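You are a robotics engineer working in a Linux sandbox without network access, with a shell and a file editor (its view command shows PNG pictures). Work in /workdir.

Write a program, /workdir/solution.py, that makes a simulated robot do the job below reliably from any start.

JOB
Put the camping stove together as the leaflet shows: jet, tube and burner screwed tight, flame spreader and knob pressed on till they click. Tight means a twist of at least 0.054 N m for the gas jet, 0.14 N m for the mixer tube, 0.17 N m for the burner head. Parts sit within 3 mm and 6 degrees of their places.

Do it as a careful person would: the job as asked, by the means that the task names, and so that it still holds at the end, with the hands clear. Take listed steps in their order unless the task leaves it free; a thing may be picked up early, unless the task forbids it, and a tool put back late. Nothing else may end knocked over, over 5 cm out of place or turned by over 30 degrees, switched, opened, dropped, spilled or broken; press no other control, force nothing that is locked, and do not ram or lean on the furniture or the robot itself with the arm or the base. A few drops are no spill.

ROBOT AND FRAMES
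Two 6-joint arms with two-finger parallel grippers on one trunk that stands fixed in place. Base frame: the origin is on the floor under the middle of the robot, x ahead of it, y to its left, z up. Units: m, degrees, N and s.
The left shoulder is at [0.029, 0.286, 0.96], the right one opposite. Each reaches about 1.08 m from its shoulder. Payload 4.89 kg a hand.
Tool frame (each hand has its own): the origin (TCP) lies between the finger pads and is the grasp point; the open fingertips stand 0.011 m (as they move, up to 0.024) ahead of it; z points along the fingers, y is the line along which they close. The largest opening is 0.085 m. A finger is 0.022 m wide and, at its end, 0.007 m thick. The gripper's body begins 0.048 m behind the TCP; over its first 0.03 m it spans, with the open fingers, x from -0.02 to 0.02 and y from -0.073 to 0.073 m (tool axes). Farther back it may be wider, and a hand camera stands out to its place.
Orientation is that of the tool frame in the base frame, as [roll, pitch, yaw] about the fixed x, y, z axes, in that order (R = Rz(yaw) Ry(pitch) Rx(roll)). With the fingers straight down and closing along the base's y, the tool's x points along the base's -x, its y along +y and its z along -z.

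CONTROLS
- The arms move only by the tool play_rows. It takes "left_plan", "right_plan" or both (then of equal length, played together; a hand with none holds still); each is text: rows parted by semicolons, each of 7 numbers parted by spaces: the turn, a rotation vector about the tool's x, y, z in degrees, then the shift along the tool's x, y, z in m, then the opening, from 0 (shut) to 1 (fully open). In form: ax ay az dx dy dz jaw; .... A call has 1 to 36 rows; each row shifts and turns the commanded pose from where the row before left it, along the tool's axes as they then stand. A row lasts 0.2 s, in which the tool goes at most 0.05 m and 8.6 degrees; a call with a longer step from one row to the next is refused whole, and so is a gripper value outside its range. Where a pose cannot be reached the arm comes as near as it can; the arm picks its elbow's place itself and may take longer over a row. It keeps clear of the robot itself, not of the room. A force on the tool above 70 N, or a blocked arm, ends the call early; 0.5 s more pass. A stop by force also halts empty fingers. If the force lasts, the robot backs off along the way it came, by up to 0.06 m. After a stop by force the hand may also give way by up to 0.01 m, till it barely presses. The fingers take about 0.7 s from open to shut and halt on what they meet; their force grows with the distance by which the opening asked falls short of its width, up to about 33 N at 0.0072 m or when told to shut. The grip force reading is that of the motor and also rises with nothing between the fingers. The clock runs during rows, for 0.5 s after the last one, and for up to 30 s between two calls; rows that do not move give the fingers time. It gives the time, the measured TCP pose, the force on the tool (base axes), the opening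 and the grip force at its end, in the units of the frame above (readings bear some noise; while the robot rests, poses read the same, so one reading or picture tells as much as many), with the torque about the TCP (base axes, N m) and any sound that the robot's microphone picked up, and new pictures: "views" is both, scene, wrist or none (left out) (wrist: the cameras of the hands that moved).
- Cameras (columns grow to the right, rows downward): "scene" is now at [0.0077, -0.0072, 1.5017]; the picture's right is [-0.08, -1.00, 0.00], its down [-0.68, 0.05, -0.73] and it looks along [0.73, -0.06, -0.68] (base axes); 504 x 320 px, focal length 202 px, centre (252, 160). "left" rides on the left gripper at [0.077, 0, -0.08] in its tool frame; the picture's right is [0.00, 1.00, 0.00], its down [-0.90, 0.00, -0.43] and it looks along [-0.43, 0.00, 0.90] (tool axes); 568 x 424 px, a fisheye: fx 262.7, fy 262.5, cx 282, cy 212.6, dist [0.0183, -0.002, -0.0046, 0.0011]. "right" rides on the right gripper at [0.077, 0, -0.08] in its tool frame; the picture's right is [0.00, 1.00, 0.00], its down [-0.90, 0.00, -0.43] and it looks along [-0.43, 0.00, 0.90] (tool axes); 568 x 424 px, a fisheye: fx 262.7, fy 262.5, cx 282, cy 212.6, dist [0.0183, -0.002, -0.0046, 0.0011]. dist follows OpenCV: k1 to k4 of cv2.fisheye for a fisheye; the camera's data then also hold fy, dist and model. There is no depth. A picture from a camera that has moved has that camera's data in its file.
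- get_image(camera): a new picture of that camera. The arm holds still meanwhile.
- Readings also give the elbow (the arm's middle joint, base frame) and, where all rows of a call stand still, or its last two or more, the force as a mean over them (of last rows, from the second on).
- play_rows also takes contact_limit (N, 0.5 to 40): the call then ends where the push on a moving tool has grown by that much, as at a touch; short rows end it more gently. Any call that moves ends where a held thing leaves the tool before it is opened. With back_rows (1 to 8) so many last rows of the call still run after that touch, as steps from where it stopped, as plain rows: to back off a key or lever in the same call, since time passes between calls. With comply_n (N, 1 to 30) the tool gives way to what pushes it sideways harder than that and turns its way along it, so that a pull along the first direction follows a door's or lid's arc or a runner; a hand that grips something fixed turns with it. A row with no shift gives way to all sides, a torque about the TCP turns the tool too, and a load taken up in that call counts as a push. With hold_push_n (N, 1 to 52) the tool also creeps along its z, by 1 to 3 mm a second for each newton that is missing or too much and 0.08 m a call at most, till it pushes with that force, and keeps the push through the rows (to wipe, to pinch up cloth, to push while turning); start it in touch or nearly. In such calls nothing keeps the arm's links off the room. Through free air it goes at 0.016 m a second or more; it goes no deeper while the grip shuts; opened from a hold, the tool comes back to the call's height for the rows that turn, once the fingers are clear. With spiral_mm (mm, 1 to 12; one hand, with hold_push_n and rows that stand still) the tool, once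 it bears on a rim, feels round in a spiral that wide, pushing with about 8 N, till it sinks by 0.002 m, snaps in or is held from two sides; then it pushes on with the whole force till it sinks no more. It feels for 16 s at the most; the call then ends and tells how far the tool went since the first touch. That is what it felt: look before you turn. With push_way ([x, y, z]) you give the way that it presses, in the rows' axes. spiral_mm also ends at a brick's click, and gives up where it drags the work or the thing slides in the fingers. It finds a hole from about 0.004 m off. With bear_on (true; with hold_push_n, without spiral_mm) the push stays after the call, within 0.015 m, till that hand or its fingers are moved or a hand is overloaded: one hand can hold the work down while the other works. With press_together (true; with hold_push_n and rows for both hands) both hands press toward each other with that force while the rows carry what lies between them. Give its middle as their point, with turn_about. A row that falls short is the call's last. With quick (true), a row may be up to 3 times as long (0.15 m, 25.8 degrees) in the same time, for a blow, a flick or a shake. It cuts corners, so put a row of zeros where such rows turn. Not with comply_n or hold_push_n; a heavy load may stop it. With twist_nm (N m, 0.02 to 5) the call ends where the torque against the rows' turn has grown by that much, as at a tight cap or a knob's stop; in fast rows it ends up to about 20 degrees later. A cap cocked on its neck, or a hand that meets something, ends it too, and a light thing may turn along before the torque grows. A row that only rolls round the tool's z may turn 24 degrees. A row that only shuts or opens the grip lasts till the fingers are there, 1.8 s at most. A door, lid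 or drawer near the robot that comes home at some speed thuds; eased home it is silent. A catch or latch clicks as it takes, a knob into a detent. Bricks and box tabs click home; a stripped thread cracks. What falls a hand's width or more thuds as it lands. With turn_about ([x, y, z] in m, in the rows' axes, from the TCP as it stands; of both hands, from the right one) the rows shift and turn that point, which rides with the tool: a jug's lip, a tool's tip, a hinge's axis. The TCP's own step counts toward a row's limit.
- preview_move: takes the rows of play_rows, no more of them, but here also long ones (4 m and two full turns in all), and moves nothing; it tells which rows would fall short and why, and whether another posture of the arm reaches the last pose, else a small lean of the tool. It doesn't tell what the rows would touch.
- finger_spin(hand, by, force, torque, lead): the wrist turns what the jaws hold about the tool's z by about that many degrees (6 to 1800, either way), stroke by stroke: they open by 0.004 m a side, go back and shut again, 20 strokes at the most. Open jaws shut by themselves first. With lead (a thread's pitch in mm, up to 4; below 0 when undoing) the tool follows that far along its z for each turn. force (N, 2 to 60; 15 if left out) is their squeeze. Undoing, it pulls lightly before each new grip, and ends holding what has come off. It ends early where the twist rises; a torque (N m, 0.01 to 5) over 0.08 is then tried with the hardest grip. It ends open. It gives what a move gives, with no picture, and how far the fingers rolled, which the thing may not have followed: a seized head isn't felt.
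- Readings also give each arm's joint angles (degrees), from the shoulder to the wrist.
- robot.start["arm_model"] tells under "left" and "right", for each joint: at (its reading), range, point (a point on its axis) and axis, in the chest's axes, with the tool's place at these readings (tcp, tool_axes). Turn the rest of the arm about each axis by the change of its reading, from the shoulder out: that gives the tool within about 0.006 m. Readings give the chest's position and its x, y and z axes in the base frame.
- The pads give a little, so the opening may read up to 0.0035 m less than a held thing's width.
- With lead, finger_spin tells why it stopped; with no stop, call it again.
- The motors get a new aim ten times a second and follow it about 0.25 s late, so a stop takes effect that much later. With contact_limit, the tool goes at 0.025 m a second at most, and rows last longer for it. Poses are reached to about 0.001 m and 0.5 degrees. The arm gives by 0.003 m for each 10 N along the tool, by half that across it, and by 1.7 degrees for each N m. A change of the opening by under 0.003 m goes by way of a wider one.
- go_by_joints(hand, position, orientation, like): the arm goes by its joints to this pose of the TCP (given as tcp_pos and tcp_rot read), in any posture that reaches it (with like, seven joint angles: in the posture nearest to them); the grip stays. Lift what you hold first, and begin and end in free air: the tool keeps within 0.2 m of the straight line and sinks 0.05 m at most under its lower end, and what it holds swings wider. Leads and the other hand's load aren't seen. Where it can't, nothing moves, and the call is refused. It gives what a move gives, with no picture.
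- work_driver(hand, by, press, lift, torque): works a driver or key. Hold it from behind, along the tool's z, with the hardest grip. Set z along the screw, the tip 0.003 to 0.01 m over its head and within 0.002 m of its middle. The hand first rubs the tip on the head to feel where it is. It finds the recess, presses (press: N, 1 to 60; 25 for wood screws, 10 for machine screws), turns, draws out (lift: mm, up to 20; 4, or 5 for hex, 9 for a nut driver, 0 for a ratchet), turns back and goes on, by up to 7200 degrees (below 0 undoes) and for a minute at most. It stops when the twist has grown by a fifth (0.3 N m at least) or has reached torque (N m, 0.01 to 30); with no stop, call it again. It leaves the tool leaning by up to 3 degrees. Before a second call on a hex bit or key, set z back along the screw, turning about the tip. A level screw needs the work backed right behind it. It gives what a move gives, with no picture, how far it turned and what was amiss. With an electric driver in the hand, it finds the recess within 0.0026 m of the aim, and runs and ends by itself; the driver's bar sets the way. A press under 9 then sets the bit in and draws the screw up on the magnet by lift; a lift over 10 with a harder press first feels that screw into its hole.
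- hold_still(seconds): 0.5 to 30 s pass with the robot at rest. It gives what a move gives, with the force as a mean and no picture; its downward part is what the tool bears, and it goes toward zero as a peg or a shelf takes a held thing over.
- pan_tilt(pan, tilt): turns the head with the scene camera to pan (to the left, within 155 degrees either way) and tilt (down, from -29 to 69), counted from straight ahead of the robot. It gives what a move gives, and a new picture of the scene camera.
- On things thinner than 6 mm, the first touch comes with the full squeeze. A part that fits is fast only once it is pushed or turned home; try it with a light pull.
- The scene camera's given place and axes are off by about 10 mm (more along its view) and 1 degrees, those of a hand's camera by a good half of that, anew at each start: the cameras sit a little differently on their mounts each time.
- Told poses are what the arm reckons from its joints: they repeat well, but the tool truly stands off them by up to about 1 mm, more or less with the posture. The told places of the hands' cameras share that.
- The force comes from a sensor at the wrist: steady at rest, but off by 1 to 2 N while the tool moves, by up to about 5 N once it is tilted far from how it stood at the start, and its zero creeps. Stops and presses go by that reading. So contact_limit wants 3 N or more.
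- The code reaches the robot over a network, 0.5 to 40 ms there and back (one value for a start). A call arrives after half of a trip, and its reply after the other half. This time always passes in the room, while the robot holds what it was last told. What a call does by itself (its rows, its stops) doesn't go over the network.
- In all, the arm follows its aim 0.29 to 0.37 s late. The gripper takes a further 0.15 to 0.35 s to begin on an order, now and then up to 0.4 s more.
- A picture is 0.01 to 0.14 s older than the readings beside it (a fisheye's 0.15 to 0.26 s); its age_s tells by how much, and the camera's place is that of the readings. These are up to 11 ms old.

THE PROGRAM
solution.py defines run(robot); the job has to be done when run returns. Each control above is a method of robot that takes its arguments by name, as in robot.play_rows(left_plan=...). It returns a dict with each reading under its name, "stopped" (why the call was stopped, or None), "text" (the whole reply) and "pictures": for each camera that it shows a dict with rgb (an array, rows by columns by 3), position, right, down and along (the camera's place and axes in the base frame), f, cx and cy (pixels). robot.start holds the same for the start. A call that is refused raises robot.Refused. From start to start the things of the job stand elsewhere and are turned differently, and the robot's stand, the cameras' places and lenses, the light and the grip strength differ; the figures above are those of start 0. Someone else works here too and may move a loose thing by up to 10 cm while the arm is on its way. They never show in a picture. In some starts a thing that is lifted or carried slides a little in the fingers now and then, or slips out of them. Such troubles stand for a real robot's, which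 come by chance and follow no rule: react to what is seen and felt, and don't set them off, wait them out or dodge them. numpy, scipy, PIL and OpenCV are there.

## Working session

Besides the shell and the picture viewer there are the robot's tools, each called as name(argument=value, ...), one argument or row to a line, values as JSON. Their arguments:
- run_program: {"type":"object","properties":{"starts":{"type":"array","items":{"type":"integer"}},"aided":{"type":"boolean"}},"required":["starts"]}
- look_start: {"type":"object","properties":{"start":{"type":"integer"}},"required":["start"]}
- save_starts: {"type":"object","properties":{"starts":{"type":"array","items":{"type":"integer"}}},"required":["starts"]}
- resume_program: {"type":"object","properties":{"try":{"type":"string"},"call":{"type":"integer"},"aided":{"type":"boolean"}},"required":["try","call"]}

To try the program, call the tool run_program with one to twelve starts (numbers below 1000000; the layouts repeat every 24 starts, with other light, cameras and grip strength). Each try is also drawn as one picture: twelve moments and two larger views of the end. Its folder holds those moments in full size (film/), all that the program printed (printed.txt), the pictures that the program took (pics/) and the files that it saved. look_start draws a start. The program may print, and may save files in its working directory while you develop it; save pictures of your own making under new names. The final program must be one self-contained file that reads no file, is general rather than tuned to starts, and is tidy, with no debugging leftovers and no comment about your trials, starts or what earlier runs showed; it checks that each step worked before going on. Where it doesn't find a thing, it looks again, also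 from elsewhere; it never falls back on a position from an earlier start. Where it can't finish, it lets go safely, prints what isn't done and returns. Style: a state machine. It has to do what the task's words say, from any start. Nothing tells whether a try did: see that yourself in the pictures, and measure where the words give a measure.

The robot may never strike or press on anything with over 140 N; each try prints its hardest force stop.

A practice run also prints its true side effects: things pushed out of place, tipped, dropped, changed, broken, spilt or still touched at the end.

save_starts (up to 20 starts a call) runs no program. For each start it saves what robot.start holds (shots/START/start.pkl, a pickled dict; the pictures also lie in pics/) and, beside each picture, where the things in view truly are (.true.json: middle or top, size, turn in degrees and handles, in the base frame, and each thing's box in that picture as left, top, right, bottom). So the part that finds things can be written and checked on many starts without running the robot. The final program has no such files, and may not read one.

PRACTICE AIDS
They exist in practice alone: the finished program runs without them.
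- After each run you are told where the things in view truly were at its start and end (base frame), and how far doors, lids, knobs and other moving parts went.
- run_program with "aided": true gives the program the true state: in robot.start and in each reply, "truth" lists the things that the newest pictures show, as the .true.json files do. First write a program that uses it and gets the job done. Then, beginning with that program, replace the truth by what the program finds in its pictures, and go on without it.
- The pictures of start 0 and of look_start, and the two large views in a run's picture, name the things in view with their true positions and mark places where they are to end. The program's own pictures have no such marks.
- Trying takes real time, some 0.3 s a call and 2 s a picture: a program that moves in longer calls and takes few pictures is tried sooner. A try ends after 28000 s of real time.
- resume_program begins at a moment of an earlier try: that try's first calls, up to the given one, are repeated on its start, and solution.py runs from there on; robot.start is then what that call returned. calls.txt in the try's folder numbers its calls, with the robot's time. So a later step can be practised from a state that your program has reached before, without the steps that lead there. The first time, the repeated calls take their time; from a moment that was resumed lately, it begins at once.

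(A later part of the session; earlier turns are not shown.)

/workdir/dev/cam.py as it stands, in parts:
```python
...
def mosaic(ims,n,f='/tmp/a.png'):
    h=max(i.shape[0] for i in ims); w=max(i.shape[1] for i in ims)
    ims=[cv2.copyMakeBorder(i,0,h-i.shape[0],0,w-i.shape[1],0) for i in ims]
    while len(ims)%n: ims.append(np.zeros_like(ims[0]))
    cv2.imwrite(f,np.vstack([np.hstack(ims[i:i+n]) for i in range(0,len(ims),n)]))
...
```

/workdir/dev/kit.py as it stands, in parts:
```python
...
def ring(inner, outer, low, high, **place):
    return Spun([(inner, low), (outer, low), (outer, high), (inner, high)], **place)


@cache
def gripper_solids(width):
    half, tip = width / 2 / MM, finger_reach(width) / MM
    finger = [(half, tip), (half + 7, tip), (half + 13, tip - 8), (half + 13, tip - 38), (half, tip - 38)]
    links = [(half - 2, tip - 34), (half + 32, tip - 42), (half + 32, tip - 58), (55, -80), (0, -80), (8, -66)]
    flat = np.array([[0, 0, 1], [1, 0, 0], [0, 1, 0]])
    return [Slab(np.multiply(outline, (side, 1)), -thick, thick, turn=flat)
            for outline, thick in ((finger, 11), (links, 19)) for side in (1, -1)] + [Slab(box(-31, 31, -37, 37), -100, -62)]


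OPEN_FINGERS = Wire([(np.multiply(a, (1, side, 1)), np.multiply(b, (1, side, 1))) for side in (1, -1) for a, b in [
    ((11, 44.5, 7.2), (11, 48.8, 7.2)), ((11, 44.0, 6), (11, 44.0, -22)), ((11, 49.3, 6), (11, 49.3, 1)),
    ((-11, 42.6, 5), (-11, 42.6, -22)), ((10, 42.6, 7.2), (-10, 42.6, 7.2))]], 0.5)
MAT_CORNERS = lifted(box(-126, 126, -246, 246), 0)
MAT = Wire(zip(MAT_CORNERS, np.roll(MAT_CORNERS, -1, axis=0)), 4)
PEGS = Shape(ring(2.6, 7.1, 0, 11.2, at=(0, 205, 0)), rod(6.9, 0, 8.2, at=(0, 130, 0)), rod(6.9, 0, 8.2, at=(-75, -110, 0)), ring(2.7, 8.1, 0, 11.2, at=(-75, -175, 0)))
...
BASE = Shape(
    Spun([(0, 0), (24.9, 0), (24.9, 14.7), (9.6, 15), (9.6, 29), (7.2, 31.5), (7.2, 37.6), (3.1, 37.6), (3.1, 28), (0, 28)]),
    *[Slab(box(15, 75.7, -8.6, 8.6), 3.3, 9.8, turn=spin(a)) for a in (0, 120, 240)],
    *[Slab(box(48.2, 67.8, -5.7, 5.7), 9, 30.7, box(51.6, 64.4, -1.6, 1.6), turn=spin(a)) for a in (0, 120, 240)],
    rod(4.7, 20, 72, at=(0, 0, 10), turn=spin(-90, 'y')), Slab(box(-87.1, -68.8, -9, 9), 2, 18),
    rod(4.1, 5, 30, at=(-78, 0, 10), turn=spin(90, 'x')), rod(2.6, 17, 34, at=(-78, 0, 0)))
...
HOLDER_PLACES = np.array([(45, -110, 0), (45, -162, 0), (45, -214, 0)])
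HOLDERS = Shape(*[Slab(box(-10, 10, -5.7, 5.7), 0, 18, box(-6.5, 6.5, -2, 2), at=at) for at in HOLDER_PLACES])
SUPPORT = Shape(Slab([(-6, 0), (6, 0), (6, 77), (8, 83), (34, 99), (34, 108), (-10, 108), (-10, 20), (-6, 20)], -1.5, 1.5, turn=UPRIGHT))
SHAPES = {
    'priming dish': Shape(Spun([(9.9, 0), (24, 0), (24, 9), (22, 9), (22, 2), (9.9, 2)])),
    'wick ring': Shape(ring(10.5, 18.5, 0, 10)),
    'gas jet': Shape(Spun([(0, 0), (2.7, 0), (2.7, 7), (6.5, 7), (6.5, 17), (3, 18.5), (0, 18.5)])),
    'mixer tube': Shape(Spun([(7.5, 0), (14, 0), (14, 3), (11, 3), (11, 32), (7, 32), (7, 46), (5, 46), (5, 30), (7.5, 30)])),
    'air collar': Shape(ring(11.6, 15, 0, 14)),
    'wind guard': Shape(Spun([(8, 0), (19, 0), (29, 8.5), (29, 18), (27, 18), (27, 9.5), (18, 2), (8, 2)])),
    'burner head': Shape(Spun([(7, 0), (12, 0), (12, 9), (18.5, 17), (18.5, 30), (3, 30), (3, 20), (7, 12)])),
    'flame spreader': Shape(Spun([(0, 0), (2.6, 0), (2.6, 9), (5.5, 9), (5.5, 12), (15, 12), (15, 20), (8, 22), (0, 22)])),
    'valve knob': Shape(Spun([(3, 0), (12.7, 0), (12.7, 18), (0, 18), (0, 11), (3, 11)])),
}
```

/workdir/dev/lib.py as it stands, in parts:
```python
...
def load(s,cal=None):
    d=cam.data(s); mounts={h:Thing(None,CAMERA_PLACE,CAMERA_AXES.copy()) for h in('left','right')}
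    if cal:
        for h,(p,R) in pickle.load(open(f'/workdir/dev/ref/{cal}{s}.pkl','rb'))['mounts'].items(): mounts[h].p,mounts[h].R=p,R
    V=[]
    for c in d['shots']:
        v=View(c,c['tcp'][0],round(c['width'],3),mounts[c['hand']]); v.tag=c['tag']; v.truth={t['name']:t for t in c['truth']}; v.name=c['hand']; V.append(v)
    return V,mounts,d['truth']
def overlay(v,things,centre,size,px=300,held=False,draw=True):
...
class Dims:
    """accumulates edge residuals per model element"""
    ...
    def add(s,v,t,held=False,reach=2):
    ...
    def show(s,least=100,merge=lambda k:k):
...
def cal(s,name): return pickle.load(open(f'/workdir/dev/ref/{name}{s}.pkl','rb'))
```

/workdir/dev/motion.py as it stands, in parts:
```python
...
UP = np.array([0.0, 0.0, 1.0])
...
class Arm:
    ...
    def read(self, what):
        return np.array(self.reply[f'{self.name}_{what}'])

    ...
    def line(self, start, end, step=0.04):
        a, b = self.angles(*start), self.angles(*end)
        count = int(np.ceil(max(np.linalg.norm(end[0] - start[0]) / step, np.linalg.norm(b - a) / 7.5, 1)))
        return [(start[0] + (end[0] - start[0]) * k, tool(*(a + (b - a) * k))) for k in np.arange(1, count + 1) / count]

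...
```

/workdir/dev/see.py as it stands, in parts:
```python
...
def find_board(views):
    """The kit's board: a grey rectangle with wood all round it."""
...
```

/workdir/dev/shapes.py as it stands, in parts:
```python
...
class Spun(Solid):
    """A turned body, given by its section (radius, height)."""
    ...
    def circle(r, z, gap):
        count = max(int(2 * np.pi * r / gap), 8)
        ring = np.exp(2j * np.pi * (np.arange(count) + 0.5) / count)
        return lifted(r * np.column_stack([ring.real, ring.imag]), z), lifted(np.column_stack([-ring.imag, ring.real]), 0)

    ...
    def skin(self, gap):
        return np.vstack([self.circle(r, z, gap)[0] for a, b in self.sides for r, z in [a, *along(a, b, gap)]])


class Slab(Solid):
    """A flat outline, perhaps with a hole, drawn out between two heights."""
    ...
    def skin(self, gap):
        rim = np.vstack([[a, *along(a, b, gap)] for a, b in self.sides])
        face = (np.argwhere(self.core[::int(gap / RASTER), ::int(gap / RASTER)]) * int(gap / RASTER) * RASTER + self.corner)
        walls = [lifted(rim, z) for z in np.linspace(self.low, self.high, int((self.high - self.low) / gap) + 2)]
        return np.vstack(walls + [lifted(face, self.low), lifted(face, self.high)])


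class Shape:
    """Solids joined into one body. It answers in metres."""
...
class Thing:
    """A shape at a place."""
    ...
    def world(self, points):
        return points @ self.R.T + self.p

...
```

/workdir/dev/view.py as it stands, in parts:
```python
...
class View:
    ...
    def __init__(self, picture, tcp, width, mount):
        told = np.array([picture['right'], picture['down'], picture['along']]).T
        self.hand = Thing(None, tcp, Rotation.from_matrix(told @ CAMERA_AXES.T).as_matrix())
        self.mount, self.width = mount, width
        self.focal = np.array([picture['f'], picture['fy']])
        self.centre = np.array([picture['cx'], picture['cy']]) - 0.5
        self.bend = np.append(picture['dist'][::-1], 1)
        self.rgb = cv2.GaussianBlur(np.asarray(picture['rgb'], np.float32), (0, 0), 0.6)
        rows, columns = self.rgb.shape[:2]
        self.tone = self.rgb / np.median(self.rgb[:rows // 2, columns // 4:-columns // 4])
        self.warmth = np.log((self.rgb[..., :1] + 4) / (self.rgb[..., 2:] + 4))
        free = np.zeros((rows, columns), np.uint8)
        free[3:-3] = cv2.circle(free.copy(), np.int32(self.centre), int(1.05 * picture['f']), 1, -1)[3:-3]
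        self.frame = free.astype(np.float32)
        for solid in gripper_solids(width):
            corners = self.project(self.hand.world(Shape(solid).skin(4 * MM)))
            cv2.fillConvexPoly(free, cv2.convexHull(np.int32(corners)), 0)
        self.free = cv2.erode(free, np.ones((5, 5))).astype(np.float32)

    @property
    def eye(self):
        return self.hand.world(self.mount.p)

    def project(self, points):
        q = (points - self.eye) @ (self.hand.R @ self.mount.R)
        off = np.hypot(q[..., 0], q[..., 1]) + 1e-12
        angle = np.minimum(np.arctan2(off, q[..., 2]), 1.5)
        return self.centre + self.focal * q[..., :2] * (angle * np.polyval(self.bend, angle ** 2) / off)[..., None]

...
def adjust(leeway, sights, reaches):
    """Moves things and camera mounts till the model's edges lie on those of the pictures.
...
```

View /tmp/a.png

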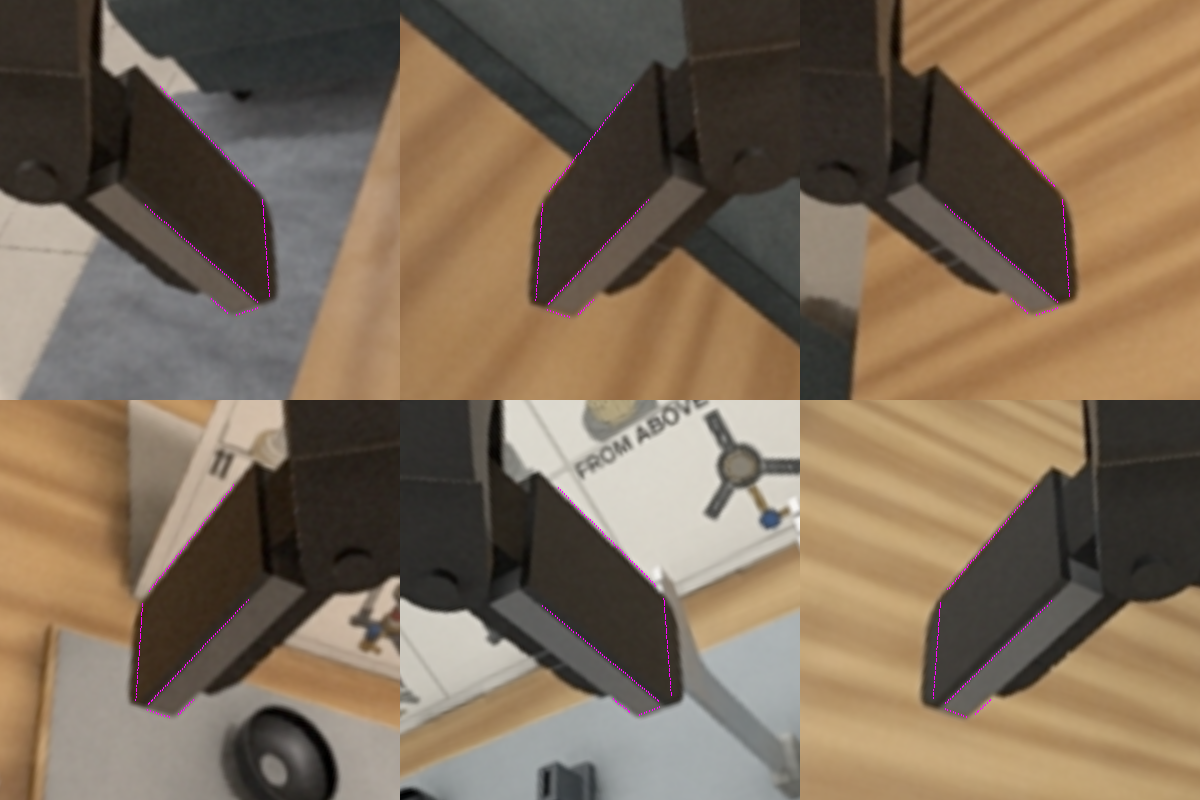

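```bash
cd /workdir/dev; export OMP_NUM_THREADS=1 OPENBLAS_NUM_THREADS=1; python - <<'E'
s=open('kit.py').read()
s=s.replace("((11, 44.5, 7.2), (11, 48.8, 7.2)), ((11, 44.0, 6), (11, 44.0, -22)), ((11, 49.3, 6), (11, 49.3, 1)),\n    ((-11, 42.6, 5), (-11, 42.6, -22)), ((10, 42.6, 7.2), (-10, 42.6, 7.2))","((11, 44.5, 8.2), (11, 48.5, 8.2)), ((11, 44.1, 6), (11, 44.1, -22)), ((11, 49.1, 6), (11, 49.1, 1)),\n    ((-11, 42.9, 5), (-11, 42.9, -22)), ((9, 42.9, 9.3), (-9, 42.9, 9.3))")
s=s.replace("Slab(box(-10, 10, -5.7, 5.7), 0, 18, box(-6.5, 6.5, -2, 2), at=at)","Slab(box(-9.8, 9.8, -5.8, 5.8), 0, 17.3, box(-6.6, 6.6, -2, 2), at=at)")
open('kit.py','w').write(s)
E
cat > t3.py <<'E'
from lib import *
D={n:Dims() for n in [*SHAPES,'sup','fing']}
for s in range(int(sys.argv[1]),24,2):
    V,mounts,T=load(s,'b'); B=cal(s,'b')['board']
    for v in V[2:14]: D['fing'].add(v,Thing(OPEN_FINGERS,np.zeros(3),np.eye(3)),True,2)
    for n,sh in SHAPES.items():
        W=[v for v in V if v.tag==n]
        if not W or n not in W[0].truth: continue
        t=W[0].truth[n]
        if t['tilt']>1 or W[-1].truth.get(n,t)['centre']!=t['centre']: continue
        p,R=B[W[0].name]; c=np.array(T['stove base']['centre'])+[0.001,0,0]; c[2]=.751
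        th=Thing(sh,R@(np.array([*t['centre'][:2],t['foot_top_z'][0]])-c)+p,R)
        W=[v for v in V if v.name==W[0].name and np.linalg.norm(v.eye-th.p)<.24 and v.truth.get(n,{}).get('centre')==t['centre']]
        adjust({th:[.002,.002,.0001,.001,.001,.001]},[(v,th,False) for v in W],[3,2,2])
        for v in W: D[n].add(v,th)
    W=[v for v in V if v.tag=='supports']
    if W:
      p,R=B[W[0].name]
      for a in HOLDER_PLACES:
        th=Thing(SUPPORT,p+R@a*MM,R); adjust({th:[.0005,.0005,.0001,.03,.03,.03]},[(v,th,False) for v in W],[8,5,3,2,2])
        for v in W: D['sup'].add(v,th,reach=3)
pickle.dump({n:d.g for n,d in D.items()},open(f'/tmp/D{sys.argv[1]}.pkl','wb'))
E
cat > t3s.py <<'E'
from lib import *
G=[pickle.load(open(f'/tmp/D{k}.pkl','rb')) for k in (0,1)]
for n in G[0]:
    if sys.argv[1:] and not any(a in n for a in sys.argv[1:]): continue
    a,b=G[0][n],G[1][n]; print(n)
    D=Dims(); D.g={k:a.get(k,[])+b.get(k,[]) for k in {*a,*b}}; D.show(150)
E
python t3.py 0 & python t3.py 1; wait; python t3s.py | sed "s/[(),']//g"
```

```text
Traceback (most recent call last):
  File "/workdir/dev/t3.py", line 14, in <module>
    adjust({th:[.002,.002,.0001,.001,.001,.001]},[(v,th,False) for v in W],[3,2,2])
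    ~~~~~~^^^^^^^^^^^^^^^^^^^^^^^^^^^^^^^^^^^^^^^^^^^^^^^^^^^^^^^^^^^^^^^^^^^^^^^^^
  File "view.py", line 96, in adjust
    rows, offset, clear = map(np.concatenate, zip(*blocks))
    ^^^^^^^^^^^^^^^^^^^
ValueError: not enough values to unpack (expected 3, got 0)
Traceback (most recent call last):
  File "/workdir/dev/t3s.py", line 5, in <module>
    a,b=G[0][n],G[1][n]; print(n)
        ~~~~^^^
TypeError: list indices must be integers or slices, not dict
```

```bash
cd /workdir/dev; export OMP_NUM_THREADS=1 OPENBLAS_NUM_THREADS=1; sed -i 's/^        adjust({th:\[.002,.002,.0001/        if not W: continue\n&/' t3.py; python t3.py 0 & python t3.py 1; wait; python t3s.py | sed "s/[(),']//g"
```

```text
priming dish
0 circ 22.0 2.0 n 7082 d [ 0.12 -0.72] q 0.37
0 circ 22.0 9.0 n 12217 d [-0.19 -0.51] q 0.5
0 circ 24.0 0.0 n 6011 d [-0.17  1.2 ] q 0.53
0 circ 24.0 9.0 n 13328 d [ 0.12 -0.34] q 0.51
0 circ 9.9 0.0 n 3448 d [0.46 0.6 ] q 0.42
0 circ 9.9 2.0 n 5476 d [0.46 0.06] q 0.51
0 sil 22.0 5.5 n 937 d [-0.01 -0.  ] q 0.64
0 sil 24.0 4.5 n 1479 d [-0.04  0.  ] q 0.55
0 sil 9.9 1.0 n 347 d [0.42 0.  ] q 0.59
wick ring
0 circ 10.5 0.0 n 4303 d [0.19 0.24] q 0.39
0 circ 10.5 10.0 n 8974 d [-0.18 -1.4 ] q 0.63
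0 circ 18.5 0.0 n 7519 d [-0.33  0.05] q 0.34
0 circ 18.5 10.0 n 15893 d [-0.39 -0.76] q 0.55
0 sil 10.5 5.0 n 1100 d [-0.27 -0.  ] q 0.58
0 sil 18.5 5.0 n 2502 d [-0.29 -0.  ] q 0.55
gas jet
0 circ 2.7 0.0 n 515 d [0.19 1.13] q 0.33
0 circ 3.0 18.5 n 2360 d [-0.02 -0.52] q 0.23
0 circ 6.5 17.0 n 5211 d [-0.23 -1.97] q 0.35
0 circ 6.5 7.0 n 2833 d [-0.2  -1.03] q 0.43
0 sil 6.5 12.0 n 2302 d [-0.04  0.  ] q 0.44
mixer tube
0 circ 11.0 3.0 n 5245 d [-0.19 -0.36] q 0.57
0 circ 11.0 32.0 n 7845 d [ 0.03 -1.41] q 0.31
0 circ 14.0 0.0 n 6608 d [-0.03 -0.26] q 0.44
0 circ 14.0 3.0 n 9144 d [ 0.09 -0.08] q 0.54
0 circ 5.0 30.0 n 669 d [-0.08 -1.  ] q 0.24
0 circ 5.0 46.0 n 4246 d [-0.13 -0.27] q 0.62
0 circ 7.0 32.0 n 3315 d [0.77 2.5 ] q 0.28
0 circ 7.0 46.0 n 5997 d [ 0.15 -0.26] q 0.41
0 circ 7.5 0.0 n 151 d [0.46 1.25] q 0.36
0 sil 11.0 17.5 n 7697 d [-0.15 -0.  ] q 0.47
0 sil 14.0 1.5 n 821 d [0.05 0.  ] q 0.54
0 sil 5.0 38.0 n 652 d [-0.2 -0. ] q 0.64
0 sil 7.0 39.0 n 3568 d [0.07 0.  ] q 0.16
air collar
0 circ 11.6 0.0 n 4168 d [-0.33  0.51] q 0.53
0 circ 11.6 14.0 n 9112 d [-0.06 -0.94] q 0.3
0 circ 15.0 0.0 n 5880 d [-0.77 -0.37] q 0.49
0 circ 15.0 14.0 n 11774 d [-0.44 -1.1 ] q 0.55
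0 sil 11.6 7.0 n 973 d [-0.55  0.  ] q 0.36
0 sil 15.0 7.0 n 3065 d [-0.36 -0.  ] q 0.54
wind guard
0 circ 18.0 2.0 n 15180 d [ 0.03 -0.39] q 0.1
0 circ 27.0 18.0 n 23743 d [ 0.4  -0.02] q 0.42
0 circ 27.0 9.5 n 14187 d [ 0.29 -0.39] q 0.55
0 circ 29.0 18.0 n 25450 d [-0.37 -1.21] q 0.39
0 circ 29.0 8.5 n 11033 d [-0.28 -0.72] q 0.47
0 circ 8.0 0.0 n 4584 d [0.4  0.73] q 0.6
0 circ 8.0 2.0 n 7394 d [ 0.32 -1.02] q 0.61
0 sil 27.0 13.75 n 1519 d [0.29 0.  ] q 0.24
0 sil 29.0 13.25 n 2430 d [-0.53 -0.  ] q 0.44
0 sil 8.0 1.0 n 576 d [0.5 0. ] q 0.62
burner head
0 circ 12.0 0.0 n 1549 d [0.15 0.29] q 0.4
0 circ 12.0 9.0 n 284 d [ 1.34 -0.  ] q 0.5
0 circ 18.5 17.0 n 5745 d [-0.15 -2.07] q 0.27
0 circ 18.5 30.0 n 12313 d [-0.26 -0.7 ] q 0.46
0 circ 3.0 20.0 n 421 d [ 0.01 -0.51] q 0.4
0 circ 3.0 30.0 n 1948 d [-0.14 -1.54] q 0.39
0 sil 15.25 13.0 n 206 d [ 0.87 -0.71] q 0.49
0 sil 18.5 23.5 n 2452 d [ 0.02 -0.  ] q 0.48
0 sil 3.0 25.0 n 457 d [-0.04  0.  ] q 0.42
flame spreader
0 circ 15.0 12.0 n 3880 d [-0.05 -0.31] q 0.37
0 circ 15.0 20.0 n 8082 d [ 0.   -0.45] q 0.52
0 sil 15.0 16.0 n 1189 d [-0.01  0.  ] q 0.47
valve knob
0 circ 12.7 0.0 n 3931 d [-0.29  1.29] q 0.44
0 circ 12.7 18.0 n 7589 d [-0.03 -2.85] q 0.29
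0 sil 12.7 9.0 n 2765 d [ 0.03 -0.  ] q 0.61
sup
0 line -10.0 108.0 0.0 dxy n 428 d [ 0.17 -2.07] q 0.23
0 line -10.0 20.0 0.0 dxy n 245 d [-0.38 -2.06] q 0.2
0 line -10.0 64.0 -1.5 dxz n 7761 d [0.11 0.19] q 0.27
0 line -10.0 64.0 1.5 dxz n 8136 d [-0.06 -0.18] q 0.36
0 line -6.0 0.0 0.0 dxy n 270 d [0.02 3.04] q 0.13
0 line -6.0 10.0 -1.5 dxz n 1373 d [-0.97  0.52] q 0.11
0 line -6.0 10.0 1.5 dxz n 1606 d [ 0.27 -0.06] q 0.09
0 line -8.0 20.0 -1.5 dyz n 345 d [-1.39 -1.05] q 0.15
0 line -8.0 20.0 1.5 dyz n 374 d [1.7  0.26] q 0.18
0 line 0.0 0.0 -1.5 dyz n 923 d [0.25 0.35] q 0.22
0 line 0.0 0.0 1.5 dyz n 1059 d [ 0.22 -0.71] q 0.16
0 line 12.0 108.0 -1.5 dyz n 6021 d [-0.69  0.06] q 0.19
0 line 12.0 108.0 1.5 dyz n 6172 d [-0.59  0.06] q 0.31
0 line 21.0 91.0 -1.5 dyz n 2207 d [0.35 0.07] q 0.32
0 line 21.0 91.0 1.5 dyz n 2641 d [-0.16 -0.18] q 0.33
0 line 34.0 103.5 -1.5 dxz n 573 d [-0.1   0.13] q 0.34
0 line 34.0 103.5 1.5 dxz n 651 d [ 0.   -0.07] q 0.43
0 line 34.0 108.0 0.0 dxy n 377 d [-0.12  0.34] q 0.3
0 line 6.0 0.0 0.0 dxy n 269 d [-0.08  1.35] q 0.12
0 line 6.0 38.5 -1.5 dxz n 6723 d [-0.12  0.18] q 0.42
0 line 6.0 38.5 1.5 dxz n 7279 d [0.09 0.08] q 0.38
0 line 7.0 80.0 -1.5 dxz n 453 d [-0.27  0.1 ] q 0.37
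0 line 7.0 80.0 1.5 dxz n 467 d [0.09 0.31] q 0.29
fing
line -0.0 -42.9 9.3 dyz n 10368 d [0.44 0.87] q 0.36
line -0.0 42.9 9.3 dyz n 10368 d [-0.63  0.19] q 0.44
line -11.0 -42.9 -8.5 dxy n 15552 d [0.   0.06] q 0.67
line -11.0 42.9 -8.5 dxy n 15552 d [-0.08  0.23] q 0.69
line 11.0 -44.1 -8.0 dxy n 16128 d [-0.27 -0.02] q 0.74
line 11.0 -46.5 8.2 dxz n 2304 d [-0.86  0.7 ] q 0.32
line 11.0 -49.1 3.5 dxy n 2880 d [-0.2  -0.04] q 0.56
line 11.0 44.1 -8.0 dxy n 16128 d [ 0.19 -0.03] q 0.8
line 11.0 46.5 8.2 dxz n 2304 d [-0.28  0.06] q 0.32
line 11.0 49.1 3.5 dxy n 2880 d [ 0.18 -0.01] q 0.6
```

```bash
cd /workdir/dev; export OMP_NUM_THREADS=1 OPENBLAS_NUM_THREADS=1; cat > t7.py <<'E'
from lib import *
s=int(sys.argv[1]); ims=[]
V,mounts,T=load(s,'b'); B=cal(s,'b')['board']
for n,sh in SHAPES.items():
    if sys.argv[2:] and not any(a in n for a in sys.argv[2:]): continue
    W=[v for v in V if v.tag==n]; t=W[0].truth[n]
    p,R=B[W[0].name]; c=np.array(T['stove base']['centre'])+[0.001,0,0]; c[2]=.751
    th=Thing(sh,R@(np.array([*t['centre'][:2],t['foot_top_z'][0]])-c)+p,R)
    adjust({th:[.002,.002,.0001,.001,.001,.001]},[(v,th,False) for v in W],[3,2,2])
    h=t['size'][2]; sz=max(t['size'])*1.35
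    ims+= [overlay(W[0],[th],th.p+h/2*UP,sz,290,draw=False),overlay(W[0],[th],th.p+h/2*UP,sz,290)]
mosaic(ims,6)
E
python t7.py 11
```

```text
(no output)
```

View /tmp/a.png

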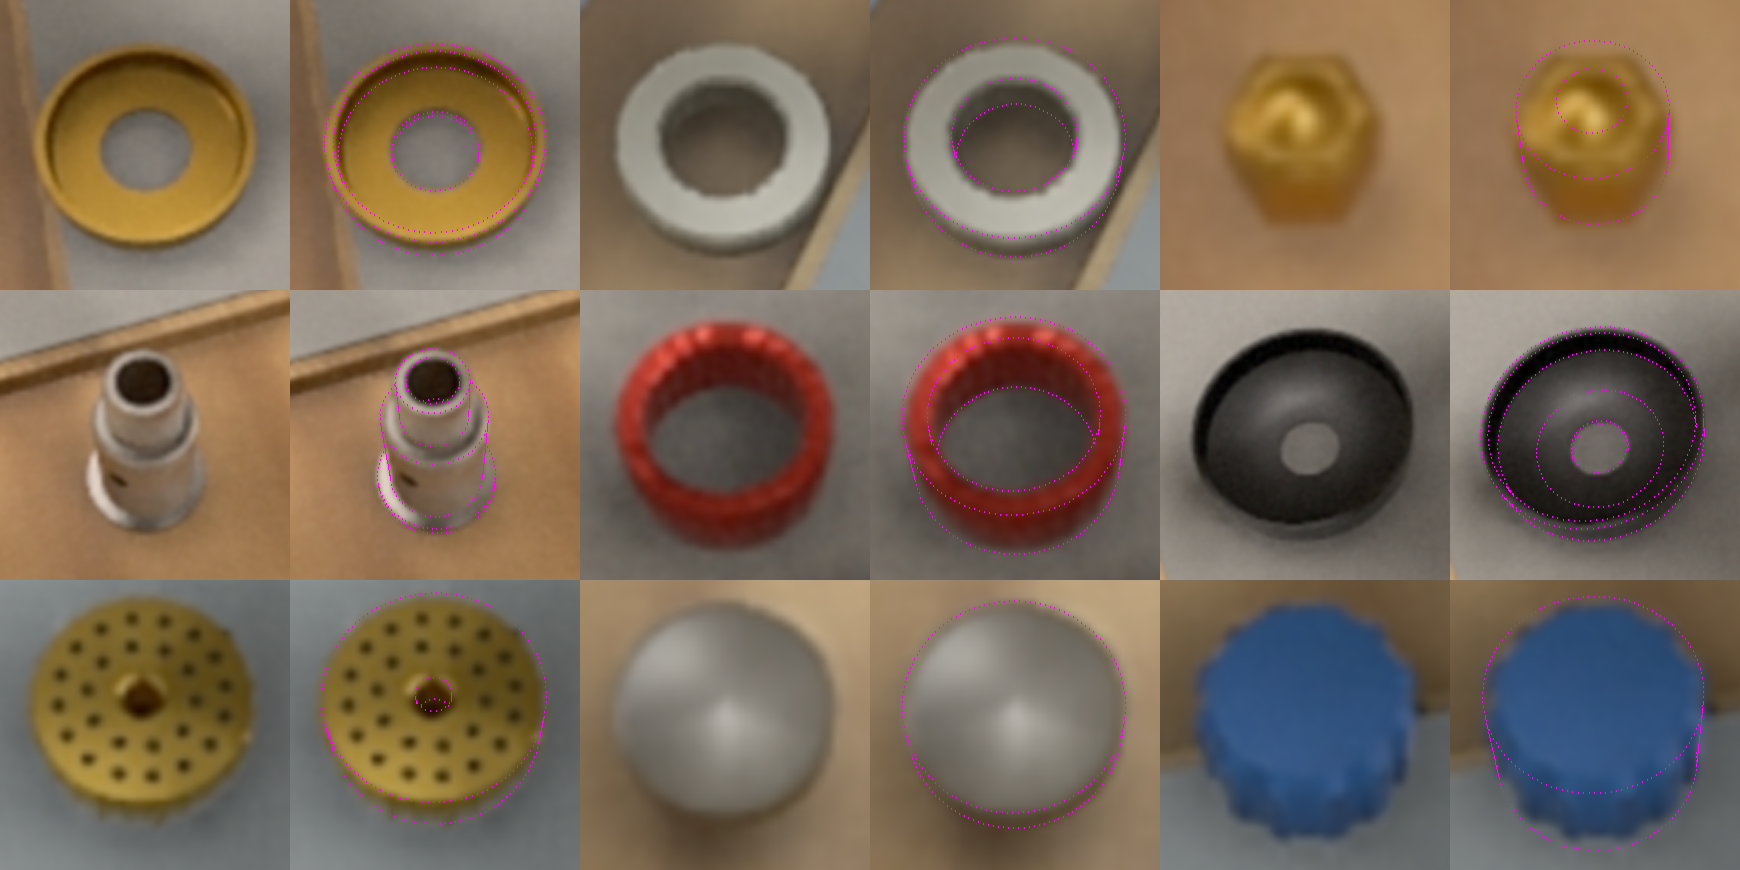

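```bash
cd /workdir/dev; export OMP_NUM_THREADS=1 OPENBLAS_NUM_THREADS=1; python - <<'E'
s=open('kit.py').read()
s=s[:s.index('SHAPES = {')]+'''SHAPES = {
    'priming dish': Shape(Spun([(10.35, 0.3), (23.9, 0.8), (24.1, 8.6), (21.85, 8.6), (22.1, 1.6), (10.35, 1.9)])),
    'wick ring': Shape(ring(10.4, 18.2, 0, 9.1)),
    'gas jet': Shape(Spun([(0, 0.5), (2.8, 0.5), (2.8, 6), (6.4, 6), (6.4, 15), (3.6, 16.5), (3, 18), (0, 18.5)])),
    'mixer tube': Shape(Spun([(7.8, 0), (14, 0), (14, 2.8), (10.85, 2.8), (10.9, 30.8), (7.7, 34), (7.3, 45.7), (4.85, 45.7), (4.85, 29), (7.8, 25)])),
    'air collar': Shape(ring(11.25, 14.55, 0.1, 13)),
    'wind guard': Shape(Spun([(8.4, 0.3), (16, 0.6), (23, 3.3), (28.7, 7.8), (28.7, 17.2), (27.3, 17.2), (27.3, 9.1), (21.5, 4.6), (15, 2.1), (8.4, 1.3)])),
    'burner head': Shape(Spun([(7, 0), (12, 0), (12.3, 7), (18.4, 15), (18.3, 29.3), (2.9, 28.8), (2.9, 20), (7, 12)])),
    'flame spreader': Shape(Spun([(0, 0), (2.6, 0), (2.6, 9), (5.5, 9), (5.5, 11.7), (15, 11.7), (15, 19.5), (0, 22)])),
    'valve knob': Shape(Spun([(3, 0.8), (12.5, 0.8), (12.7, 15.3), (7, 17.3), (0, 17.7), (0, 11), (3, 11)])),
}
'''
s=s.replace("((11, 44.5, 8.2), (11, 48.5, 8.2))","((11, 44.5, 8.9), (11, 48.5, 8.9))").replace("((9, 42.9, 9.3), (-9, 42.9, 9.3))","((9, 42.6, 10), (-9, 42.6, 10))")
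open('kit.py','w').write(s)
E
python t3.py 0 & python t3.py 1; wait; python t3s.py dish wick jet tube collar guard head spread knob fing| sed "s/[(),']//g" | awk '{ if ($1=="0" && $(NF-6)+0<1500 && $(NF-6)+0>0) next; print}' | cut -c1-70 | paste - - 
```

```text
priming dish	0 circ 10.35 0.3 n 3935 d [-0.03  0.41] q 0.43
0 circ 10.35 1.9 n 5732 d [0.05 0.09] q 0.58	0 circ 21.85 8.6 n 12147 d [-0.04 -0.33] q 0.52
0 circ 22.1 1.6 n 6786 d [ 0.18 -0.8 ] q 0.35	0 circ 23.9 0.8 n 5806 d [-0.06  0.28] q 0.58
0 circ 24.1 8.6 n 13394 d [ 0.02 -0.17] q 0.53	wick ring
0 circ 10.4 0.0 n 4345 d [0.23 0.32] q 0.41	0 circ 10.4 9.1 n 8909 d [-0.06 -0.54] q 0.68
0 circ 18.2 0.0 n 7655 d [0.01 0.23] q 0.38	0 circ 18.2 9.1 n 15650 d [-0.11  0.12] q 0.58
0 sil 18.2 4.55 n 2279 d [0.01 0.  ] q 0.58	gas jet
0 circ 2.8 0.5 n 426 d [0.18 0.74] q 0.4	0 circ 3.0 18.0 n 2365 d [ 0.28 -0.69] q 0.25
0 circ 3.6 16.5 n 2456 d [ 0.09 -0.42] q 0.38	0 circ 6.4 15.0 n 5129 d [-0.1  -0.32] q 0.45
0 circ 6.4 6.0 n 2809 d [-0.18 -0.27] q 0.45	0 sil 3.3 17.25 n 295 d [-0.1  -0.04] q 0.31
0 sil 6.4 10.5 n 2071 d [0.09 0.  ] q 0.44	mixer tube
0 circ 10.85 2.8 n 5171 d [-0.06 -0.24] q 0.57	0 circ 10.9 30.8 n 7562 d [ 0.12 -0.47] q 0.38
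0 circ 14.0 0.0 n 6872 d [ 0.03 -0.24] q 0.44	0 circ 14.0 2.8 n 9256 d [0.08 0.04] q 0.55
0 circ 4.85 45.7 n 4128 d [ 0.01 -0.05] q 0.64	0 circ 7.3 45.7 n 6268 d [-0.13 -0.06] q 0.42
0 circ 7.7 34.0 n 3813 d [0.25 0.9 ] q 0.4	0 sil 10.88 16.8 n 7172 d [-0.03  0.  ] q 0.48
0 sil 14.0 1.4 n 745 d [ 0.05 -0.  ] q 0.55	0 sil 7.5 39.85 n 3005 d [0.32 0.01] q 0.32
air collar	0 circ 11.25 0.1 n 4111 d [-0.04  0.55] q 0.57
0 circ 11.25 13.0 n 8870 d [-0.1  -0.85] q 0.45	0 circ 14.55 0.1 n 5710 d [-0.33 -0.4 ] q 0.53
0 circ 14.55 13.0 n 11452 d [-0.01 -0.1 ] q 0.59	0 sil 14.55 6.55 n 2831 d [0.04 0.  ] q 0.57
wind guard	0 circ 27.3 17.2 n 24021 d [0.15 0.63] q 0.46
0 circ 27.3 9.1 n 14211 d [ 0.1 -0.2] q 0.58	0 circ 28.7 17.2 n 25220 d [-0.05 -0.59] q 0.43
0 circ 28.7 7.8 n 11292 d [-0.01 -0.31] q 0.53	0 circ 8.4 0.3 n 6854 d [-0.01  0.46] q 0.69
0 circ 8.4 1.3 n 7776 d [-0.03 -0.45] q 0.68	0 sil 27.3 13.15 n 1133 d [ 0.04 -0.  ] q 0.27
0 sil 28.7 12.5 n 2404 d [-0.19 -0.  ] q 0.51	burner head
0 circ 12.0 0.0 n 1235 d [0.08 0.05] q 0.49	0 circ 12.3 7.0 n 356 d [0.84 1.56] q 0.53
0 circ 18.3 29.3 n 12184 d [-0.08 -0.06] q 0.51	0 circ 18.4 15.0 n 5730 d [-0.02 -0.41] q 0.31
0 circ 2.9 28.8 n 1883 d [-0.02 -0.6 ] q 0.45	0 sil 15.35 11.0 n 278 d [-0.04  0.03] q 0.56
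0 sil 18.35 22.15 n 2698 d [0.17 0.  ] q 0.45	flame spreader
0 circ 15.0 11.7 n 3887 d [-0.05 -0.23] q 0.38	0 circ 15.0 19.5 n 8086 d [ 0.01 -0.15] q 0.54
valve knob	0 circ 12.5 0.8 n 3700 d [-0.14  0.69] q 0.48
0 circ 12.7 15.3 n 7608 d [ 0.1  -0.68] q 0.42	0 sil 12.6 8.05 n 2209 d [ 0.1 -0. ] q 0.63
fing	line -0.0 -42.6 10.0 dyz n 10368 d [-0.31  1.41] q 0.44
line -0.0 42.6 10.0 dyz n 10368 d [-0.03  0.27] q 0.46	line -11.0 -42.9 -8.5 dxy n 15552 d [0.   0.06] q 0.67
line -11.0 42.9 -8.5 dxy n 15552 d [-0.08  0.23] q 0.69	line 11.0 -44.1 -8.0 dxy n 16128 d [-0.27 -0.02] q 0.74
line 11.0 -46.5 8.9 dxz n 2304 d [-0.81  0.08] q 0.29	line 11.0 -49.1 3.5 dxy n 2880 d [-0.2  -0.04] q 0.56
line 11.0 44.1 -8.0 dxy n 16128 d [ 0.19 -0.03] q 0.8	line 11.0 46.5 8.9 dxz n 2304 d [-0.49 -0.26] q 0.3
line 11.0 49.1 3.5 dxy n 2880 d [ 0.18 -0.01] q 0.6	
```

```bash
cd /workdir/dev; export OMP_NUM_THREADS=1 OPENBLAS_NUM_THREADS=1; cat > /tmp/v.py <<'E'
import sys; sys.path.insert(0,'/workdir/dev')
from lib import *
acc={}
g=(np.arange(400)+.5)*.1
for s in (3,11,19,8,13,4,16,17):
    V,mounts,T=load(s,'b')
    for v in V[2:14]:
        for sd in (1,-1):
            P=np.stack(np.broadcast_arrays((g-20)[None,:],sd*42.6,(g-22)[:,None]),-1)*MM
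            Q=np.stack(np.broadcast_arrays(11.,sd*(g+27)[None,:],(g-22)[:,None]),-1)*MM
            for k,X in enumerate((P,Q)): acc.setdefault((k,sd),[]).append(cv2.remap(v.tone,v.project(v.hand.world(X)).astype(np.float32),None,cv2.INTER_CUBIC).astype(np.float16))
ims=[]
for k in sorted(acc):
    m=np.mean(np.float32(acc[k]),0); m=np.ascontiguousarray(np.clip(np.maximum(m,0)**.7*200,0,255).astype(np.uint8)[:,:,::-1])
    for z in range(-20,20,5): cv2.line(m,(0,int((z+22)*10)),(400,int((z+22)*10)),(0,160,0) if z else (0,0,255),1)
    for x in range(0,40,5): u=x*10+(0 if k[0]==0 else 30); cv2.line(m,(u,0),(u,400),(0,160,0) if x!=(20 if k[0]==0 else 15) else (0,0,255),1)
    ims.append(m)
mosaic(ims,4)
E
python /tmp/v.py
```

```text
(no output)
```

View /tmp/a.png

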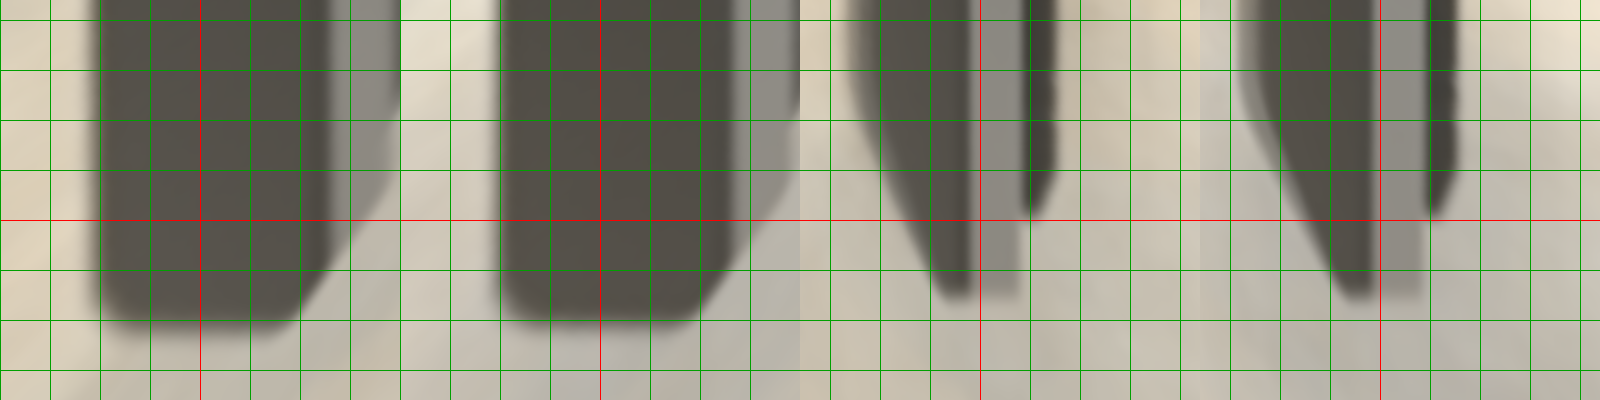

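```bash
cd /workdir/dev; export OMP_NUM_THREADS=1 OPENBLAS_NUM_THREADS=1; python - <<'E'
s=open('kit.py').read()
s=s.replace("((11, 44.5, 8.9), (11, 48.5, 8.9))","((11, 40, 7.8), (11, 48, 7.8))").replace("((9, 42.6, 10), (-9, 42.6, 10))","((7, 42.6, 10.6), (-7, 42.6, 10.6))")
open('kit.py','w').write(s)
s=open('view.py').read()
a=s.index("        free = np.zeros((rows, columns), np.uint8)"); b=s.index("    @property\n    def eye")
s=s[:a]+'''        circle = cv2.circle(np.zeros((rows, columns), np.float32), np.int32(self.centre), int(1.05 * picture['f']), 1, -1)
        self.frame = np.pad(circle[3:-3], ((3, 3), (0, 0)))
        self.mask_hand()

    def mask_hand(self):
        """`free` marks the pixels that the gripper doesn't cover."""
        free = self.frame.copy()
        for shape in gripper_pieces(round(self.width, 3)):
            cv2.fillConvexPoly(free, cv2.convexHull(np.int32(self.project(self.hand.world(shape.skin(4 * MM))))), 0)
        self.free = cv2.erode(free, np.ones((5, 5)))

'''+s[b:]
open('view.py','w').write(s)
s=open('kit.py').read()
s=s.replace("def gripper_solids(width):","def gripper_pieces(width):")
s=s.replace("""    return [Slab(np.multiply(outline, (side, 1)), -thick, thick, turn=flat)
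            for outline, thick in ((finger, 11), (links, 19)) for side in (1, -1)] + [Slab(box(-31, 31, -37, 37), -100, -62)]""",
"""    return [Shape(Slab(np.multiply(outline, (side, 1)), -thick, thick, turn=flat))
            for outline, thick in ((finger, 11), (links, 19)) for side in (1, -1)] + [Shape(Slab(box(-31, 31, -37, 37), -100, -62))]""")
open('kit.py','w').write(s)
E
cat >> see.py <<'E'


def calibrate(views, board):
    """Finds where one camera truly sits on its hand; gives the board and the base as that hand sees them."""
    mount, fingers = views[0].mount, Thing(OPEN_FINGERS, np.zeros(3), np.eye(3))
    mat = Thing(MAT, board.p, board.R)
    level = [0.002, 0.002, 0.005, 0.002, 0.002, 0.003]
    sights = [(view, mat, False) for view in views] + [(view, fingers, True) for view in views]
    adjust({mount: [0.005] * 6, mat: level}, sights, (4, 3, 2))
    pegs, base = Thing(PEGS, mat.p, mat.R), Thing(BASE, mat.world(np.array([0.005, 0, 0])), mat.R)
    sights += [(view, thing, False) for view in views for thing in (pegs, base)]
    adjust({mount: [0.005] * 6, mat: level, pegs: level, base: level}, sights, (3, 2, 2))
    return mat, base
E
cat > t1.py <<'E'
from lib import *
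LOOSE=[.012]*3+[.012]*3; E=[]
for s in map(int,sys.argv[1:]):
    t0=time.time(); V,mounts,T=load(s); S=[v for v in V if v.tag=='survey']
    c=np.array(T['stove base']['centre'])+[0.001,0,0]; c[2]=.751; ref=cal(s,'b')
    mat=find_board(S); t1=time.time()
    lee={m:LOOSE for m in mounts.values()}; lee[mat]=[.03,.03,.0001,1e-5,1e-5,.1]
    w=adjust(lee,[(v,mat,False) for v in S],[30,20,12,8,5,3])
    out={}; line=''
    for h,m in mounts.items():
        W=[v for v in S if v.name==h]
        for v in W: v.mask_hand()
        b,base=calibrate(W,mat); out[h]=(b.p,b.R)
        e=np.r_[(b.p-c)*1000,(base.p-c)*1000-[5,0,0],(m.p-ref['mounts'][h][0])*1000,Rotation.from_matrix(m.R@ref['mounts'][h][1].T).as_rotvec(degrees=True)]; E.append(e); line+=str(e.round(1))
    print(s,line,flush=True)
    pickle.dump(dict(mounts={h:(m.p,m.R) for h,m in mounts.items()},board=out),open(f'ref/a{s}.pkl','wb'))
print('mean',np.mean(E,0),'std',np.std(E,0))
E
python t1.py $(seq 0 11) > /tmp/o1 & python t1.py $(seq 12 23) >/tmp/o2; wait; cat /tmp/o1 /tmp/o2 | sed 's/  */ /g' | tail -15
```

```text
11 [ 0.1 0. -0.4 -0. -0.6 -1.3 -0.1 -0.1 0.9 -0. 0.1 -0. ][ 0.4 0. 0.6 0.4 -0.2 1.2 0.1 -0.3 -0.5 -0.1 -0. 0. ]
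mean [ 0.04 -0.2 0.04 -0. -0.23 -0.28 0.03 -0.18 -0.01 -0.04 -0.01 -0.02] std [0.4 0.4 0.38 0.42 0.49 0.78 0.11 0.11 0.58 0.02 0.03 0.03]
12 [-1.1 -0.4 -1.2 -1.2 -0.5 -1.5 0. -0.1 1.4 -0. 0. 0. ][-0.2 -0.1 -0.2 -0.1 0.2 -0.4 -0. -0.2 1.2 -0.1 0. 0.1]
13 [-0.2 0. 0.1 0. -0.4 0.1 -0.2 -0. 0.1 -0. 0.1 0. ][-0.5 0.2 -0. -0.5 -0. 0.5 -0. -0.1 0.2 -0.1 -0. 0. ]
14 [-0.2 0. -0.6 -0.4 -0. -0.5 -0.1 -0.2 0.5 -0.1 0. 0. ][ 0.9 0. 1.5 0.5 0.3 1.5 0.1 -0.2 -0. -0.1 -0. 0. ]
15 [-0.7 -0.2 -0.6 -0.7 -0.4 -0.8 0.2 -0.2 1. -0. -0. -0.1][ 0. 0.6 0.1 -0.1 0.2 1. 0.2 -0.3 1.2 -0.1 -0. 0. ]
16 [ 0.5 -0.2 0.2 0.5 -0.4 -0.5 -0.1 -0.4 -0.2 -0. 0. -0.2][ 0.2 -0.4 -0.2 0.2 -0.1 -0.2 -0.1 -0.2 -0.4 -0. 0. -0. ]
17 [-0.5 -0.4 -0.5 -0.5 -0.9 -1.2 -0.1 -0.2 -0.5 -0.1 0. 0. ][-0.3 0.4 -0.1 -0.1 0.6 -0.6 0. -0.4 0.1 -0.1 -0. 0. ]
18 [-0.4 -0.4 -0.6 -0.5 -0.6 -0.4 -0.2 -0.1 0.2 -0. 0. -0. ][ 0.1 -0.6 -1.4 0.2 -0.2 -1.8 0.1 -0.1 -0.2 -0. -0. 0.1]
19 [-0.3 0.3 -0.5 -0.4 0.1 -0.6 -0.2 -0.2 0.9 -0. 0.1 -0. ][-0.3 0.5 0.2 -0.2 0.7 -0.4 0.3 -0.3 0.4 -0.1 -0.1 -0. ]
20 [ 0.2 0.4 -0.4 0. 0.1 -0.9 -0. -0.2 0.8 -0. 0. -0. ][ 0.5 1.6 1.1 0.3 1.4 1.1 0.3 -0.4 -1.8 -0.1 -0.1 0.1]
21 [-0.4 -0.4 -0. -0.5 -0.1 -0.4 0. -0.2 0.1 -0.1 0. 0. ][ 0.8 1.3 1.2 0.5 1.9 0.2 0.1 -0.1 -1. -0.1 -0. 0.1]
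22 [-0.6 0.1 -1. -0.6 -0.1 -0.8 -0.1 -0.1 -0.2 -0. 0. -0. ][-0.3 0.4 0.3 -0.6 0.4 0.4 0.2 -0.3 0.4 -0.1 -0.1 -0. ]
23 [ 0.7 0.4 0.2 0.7 -0.2 -1.4 0.2 -0.1 0. -0. -0. -0. ][-0.5 1. 0.2 -0.6 0.9 0.1 0.1 -0.4 -0.1 -0.1 -0.1 -0. ]
mean [-0.11 0.18 -0.1 -0.16 0.12 -0.31 0.03 -0.21 0.17 -0.05 -0. 0. ] std [0.5 0.54 0.68 0.47 0.63 0.79 0.14 0.11 0.72 0.03 0.04 0.05]
```

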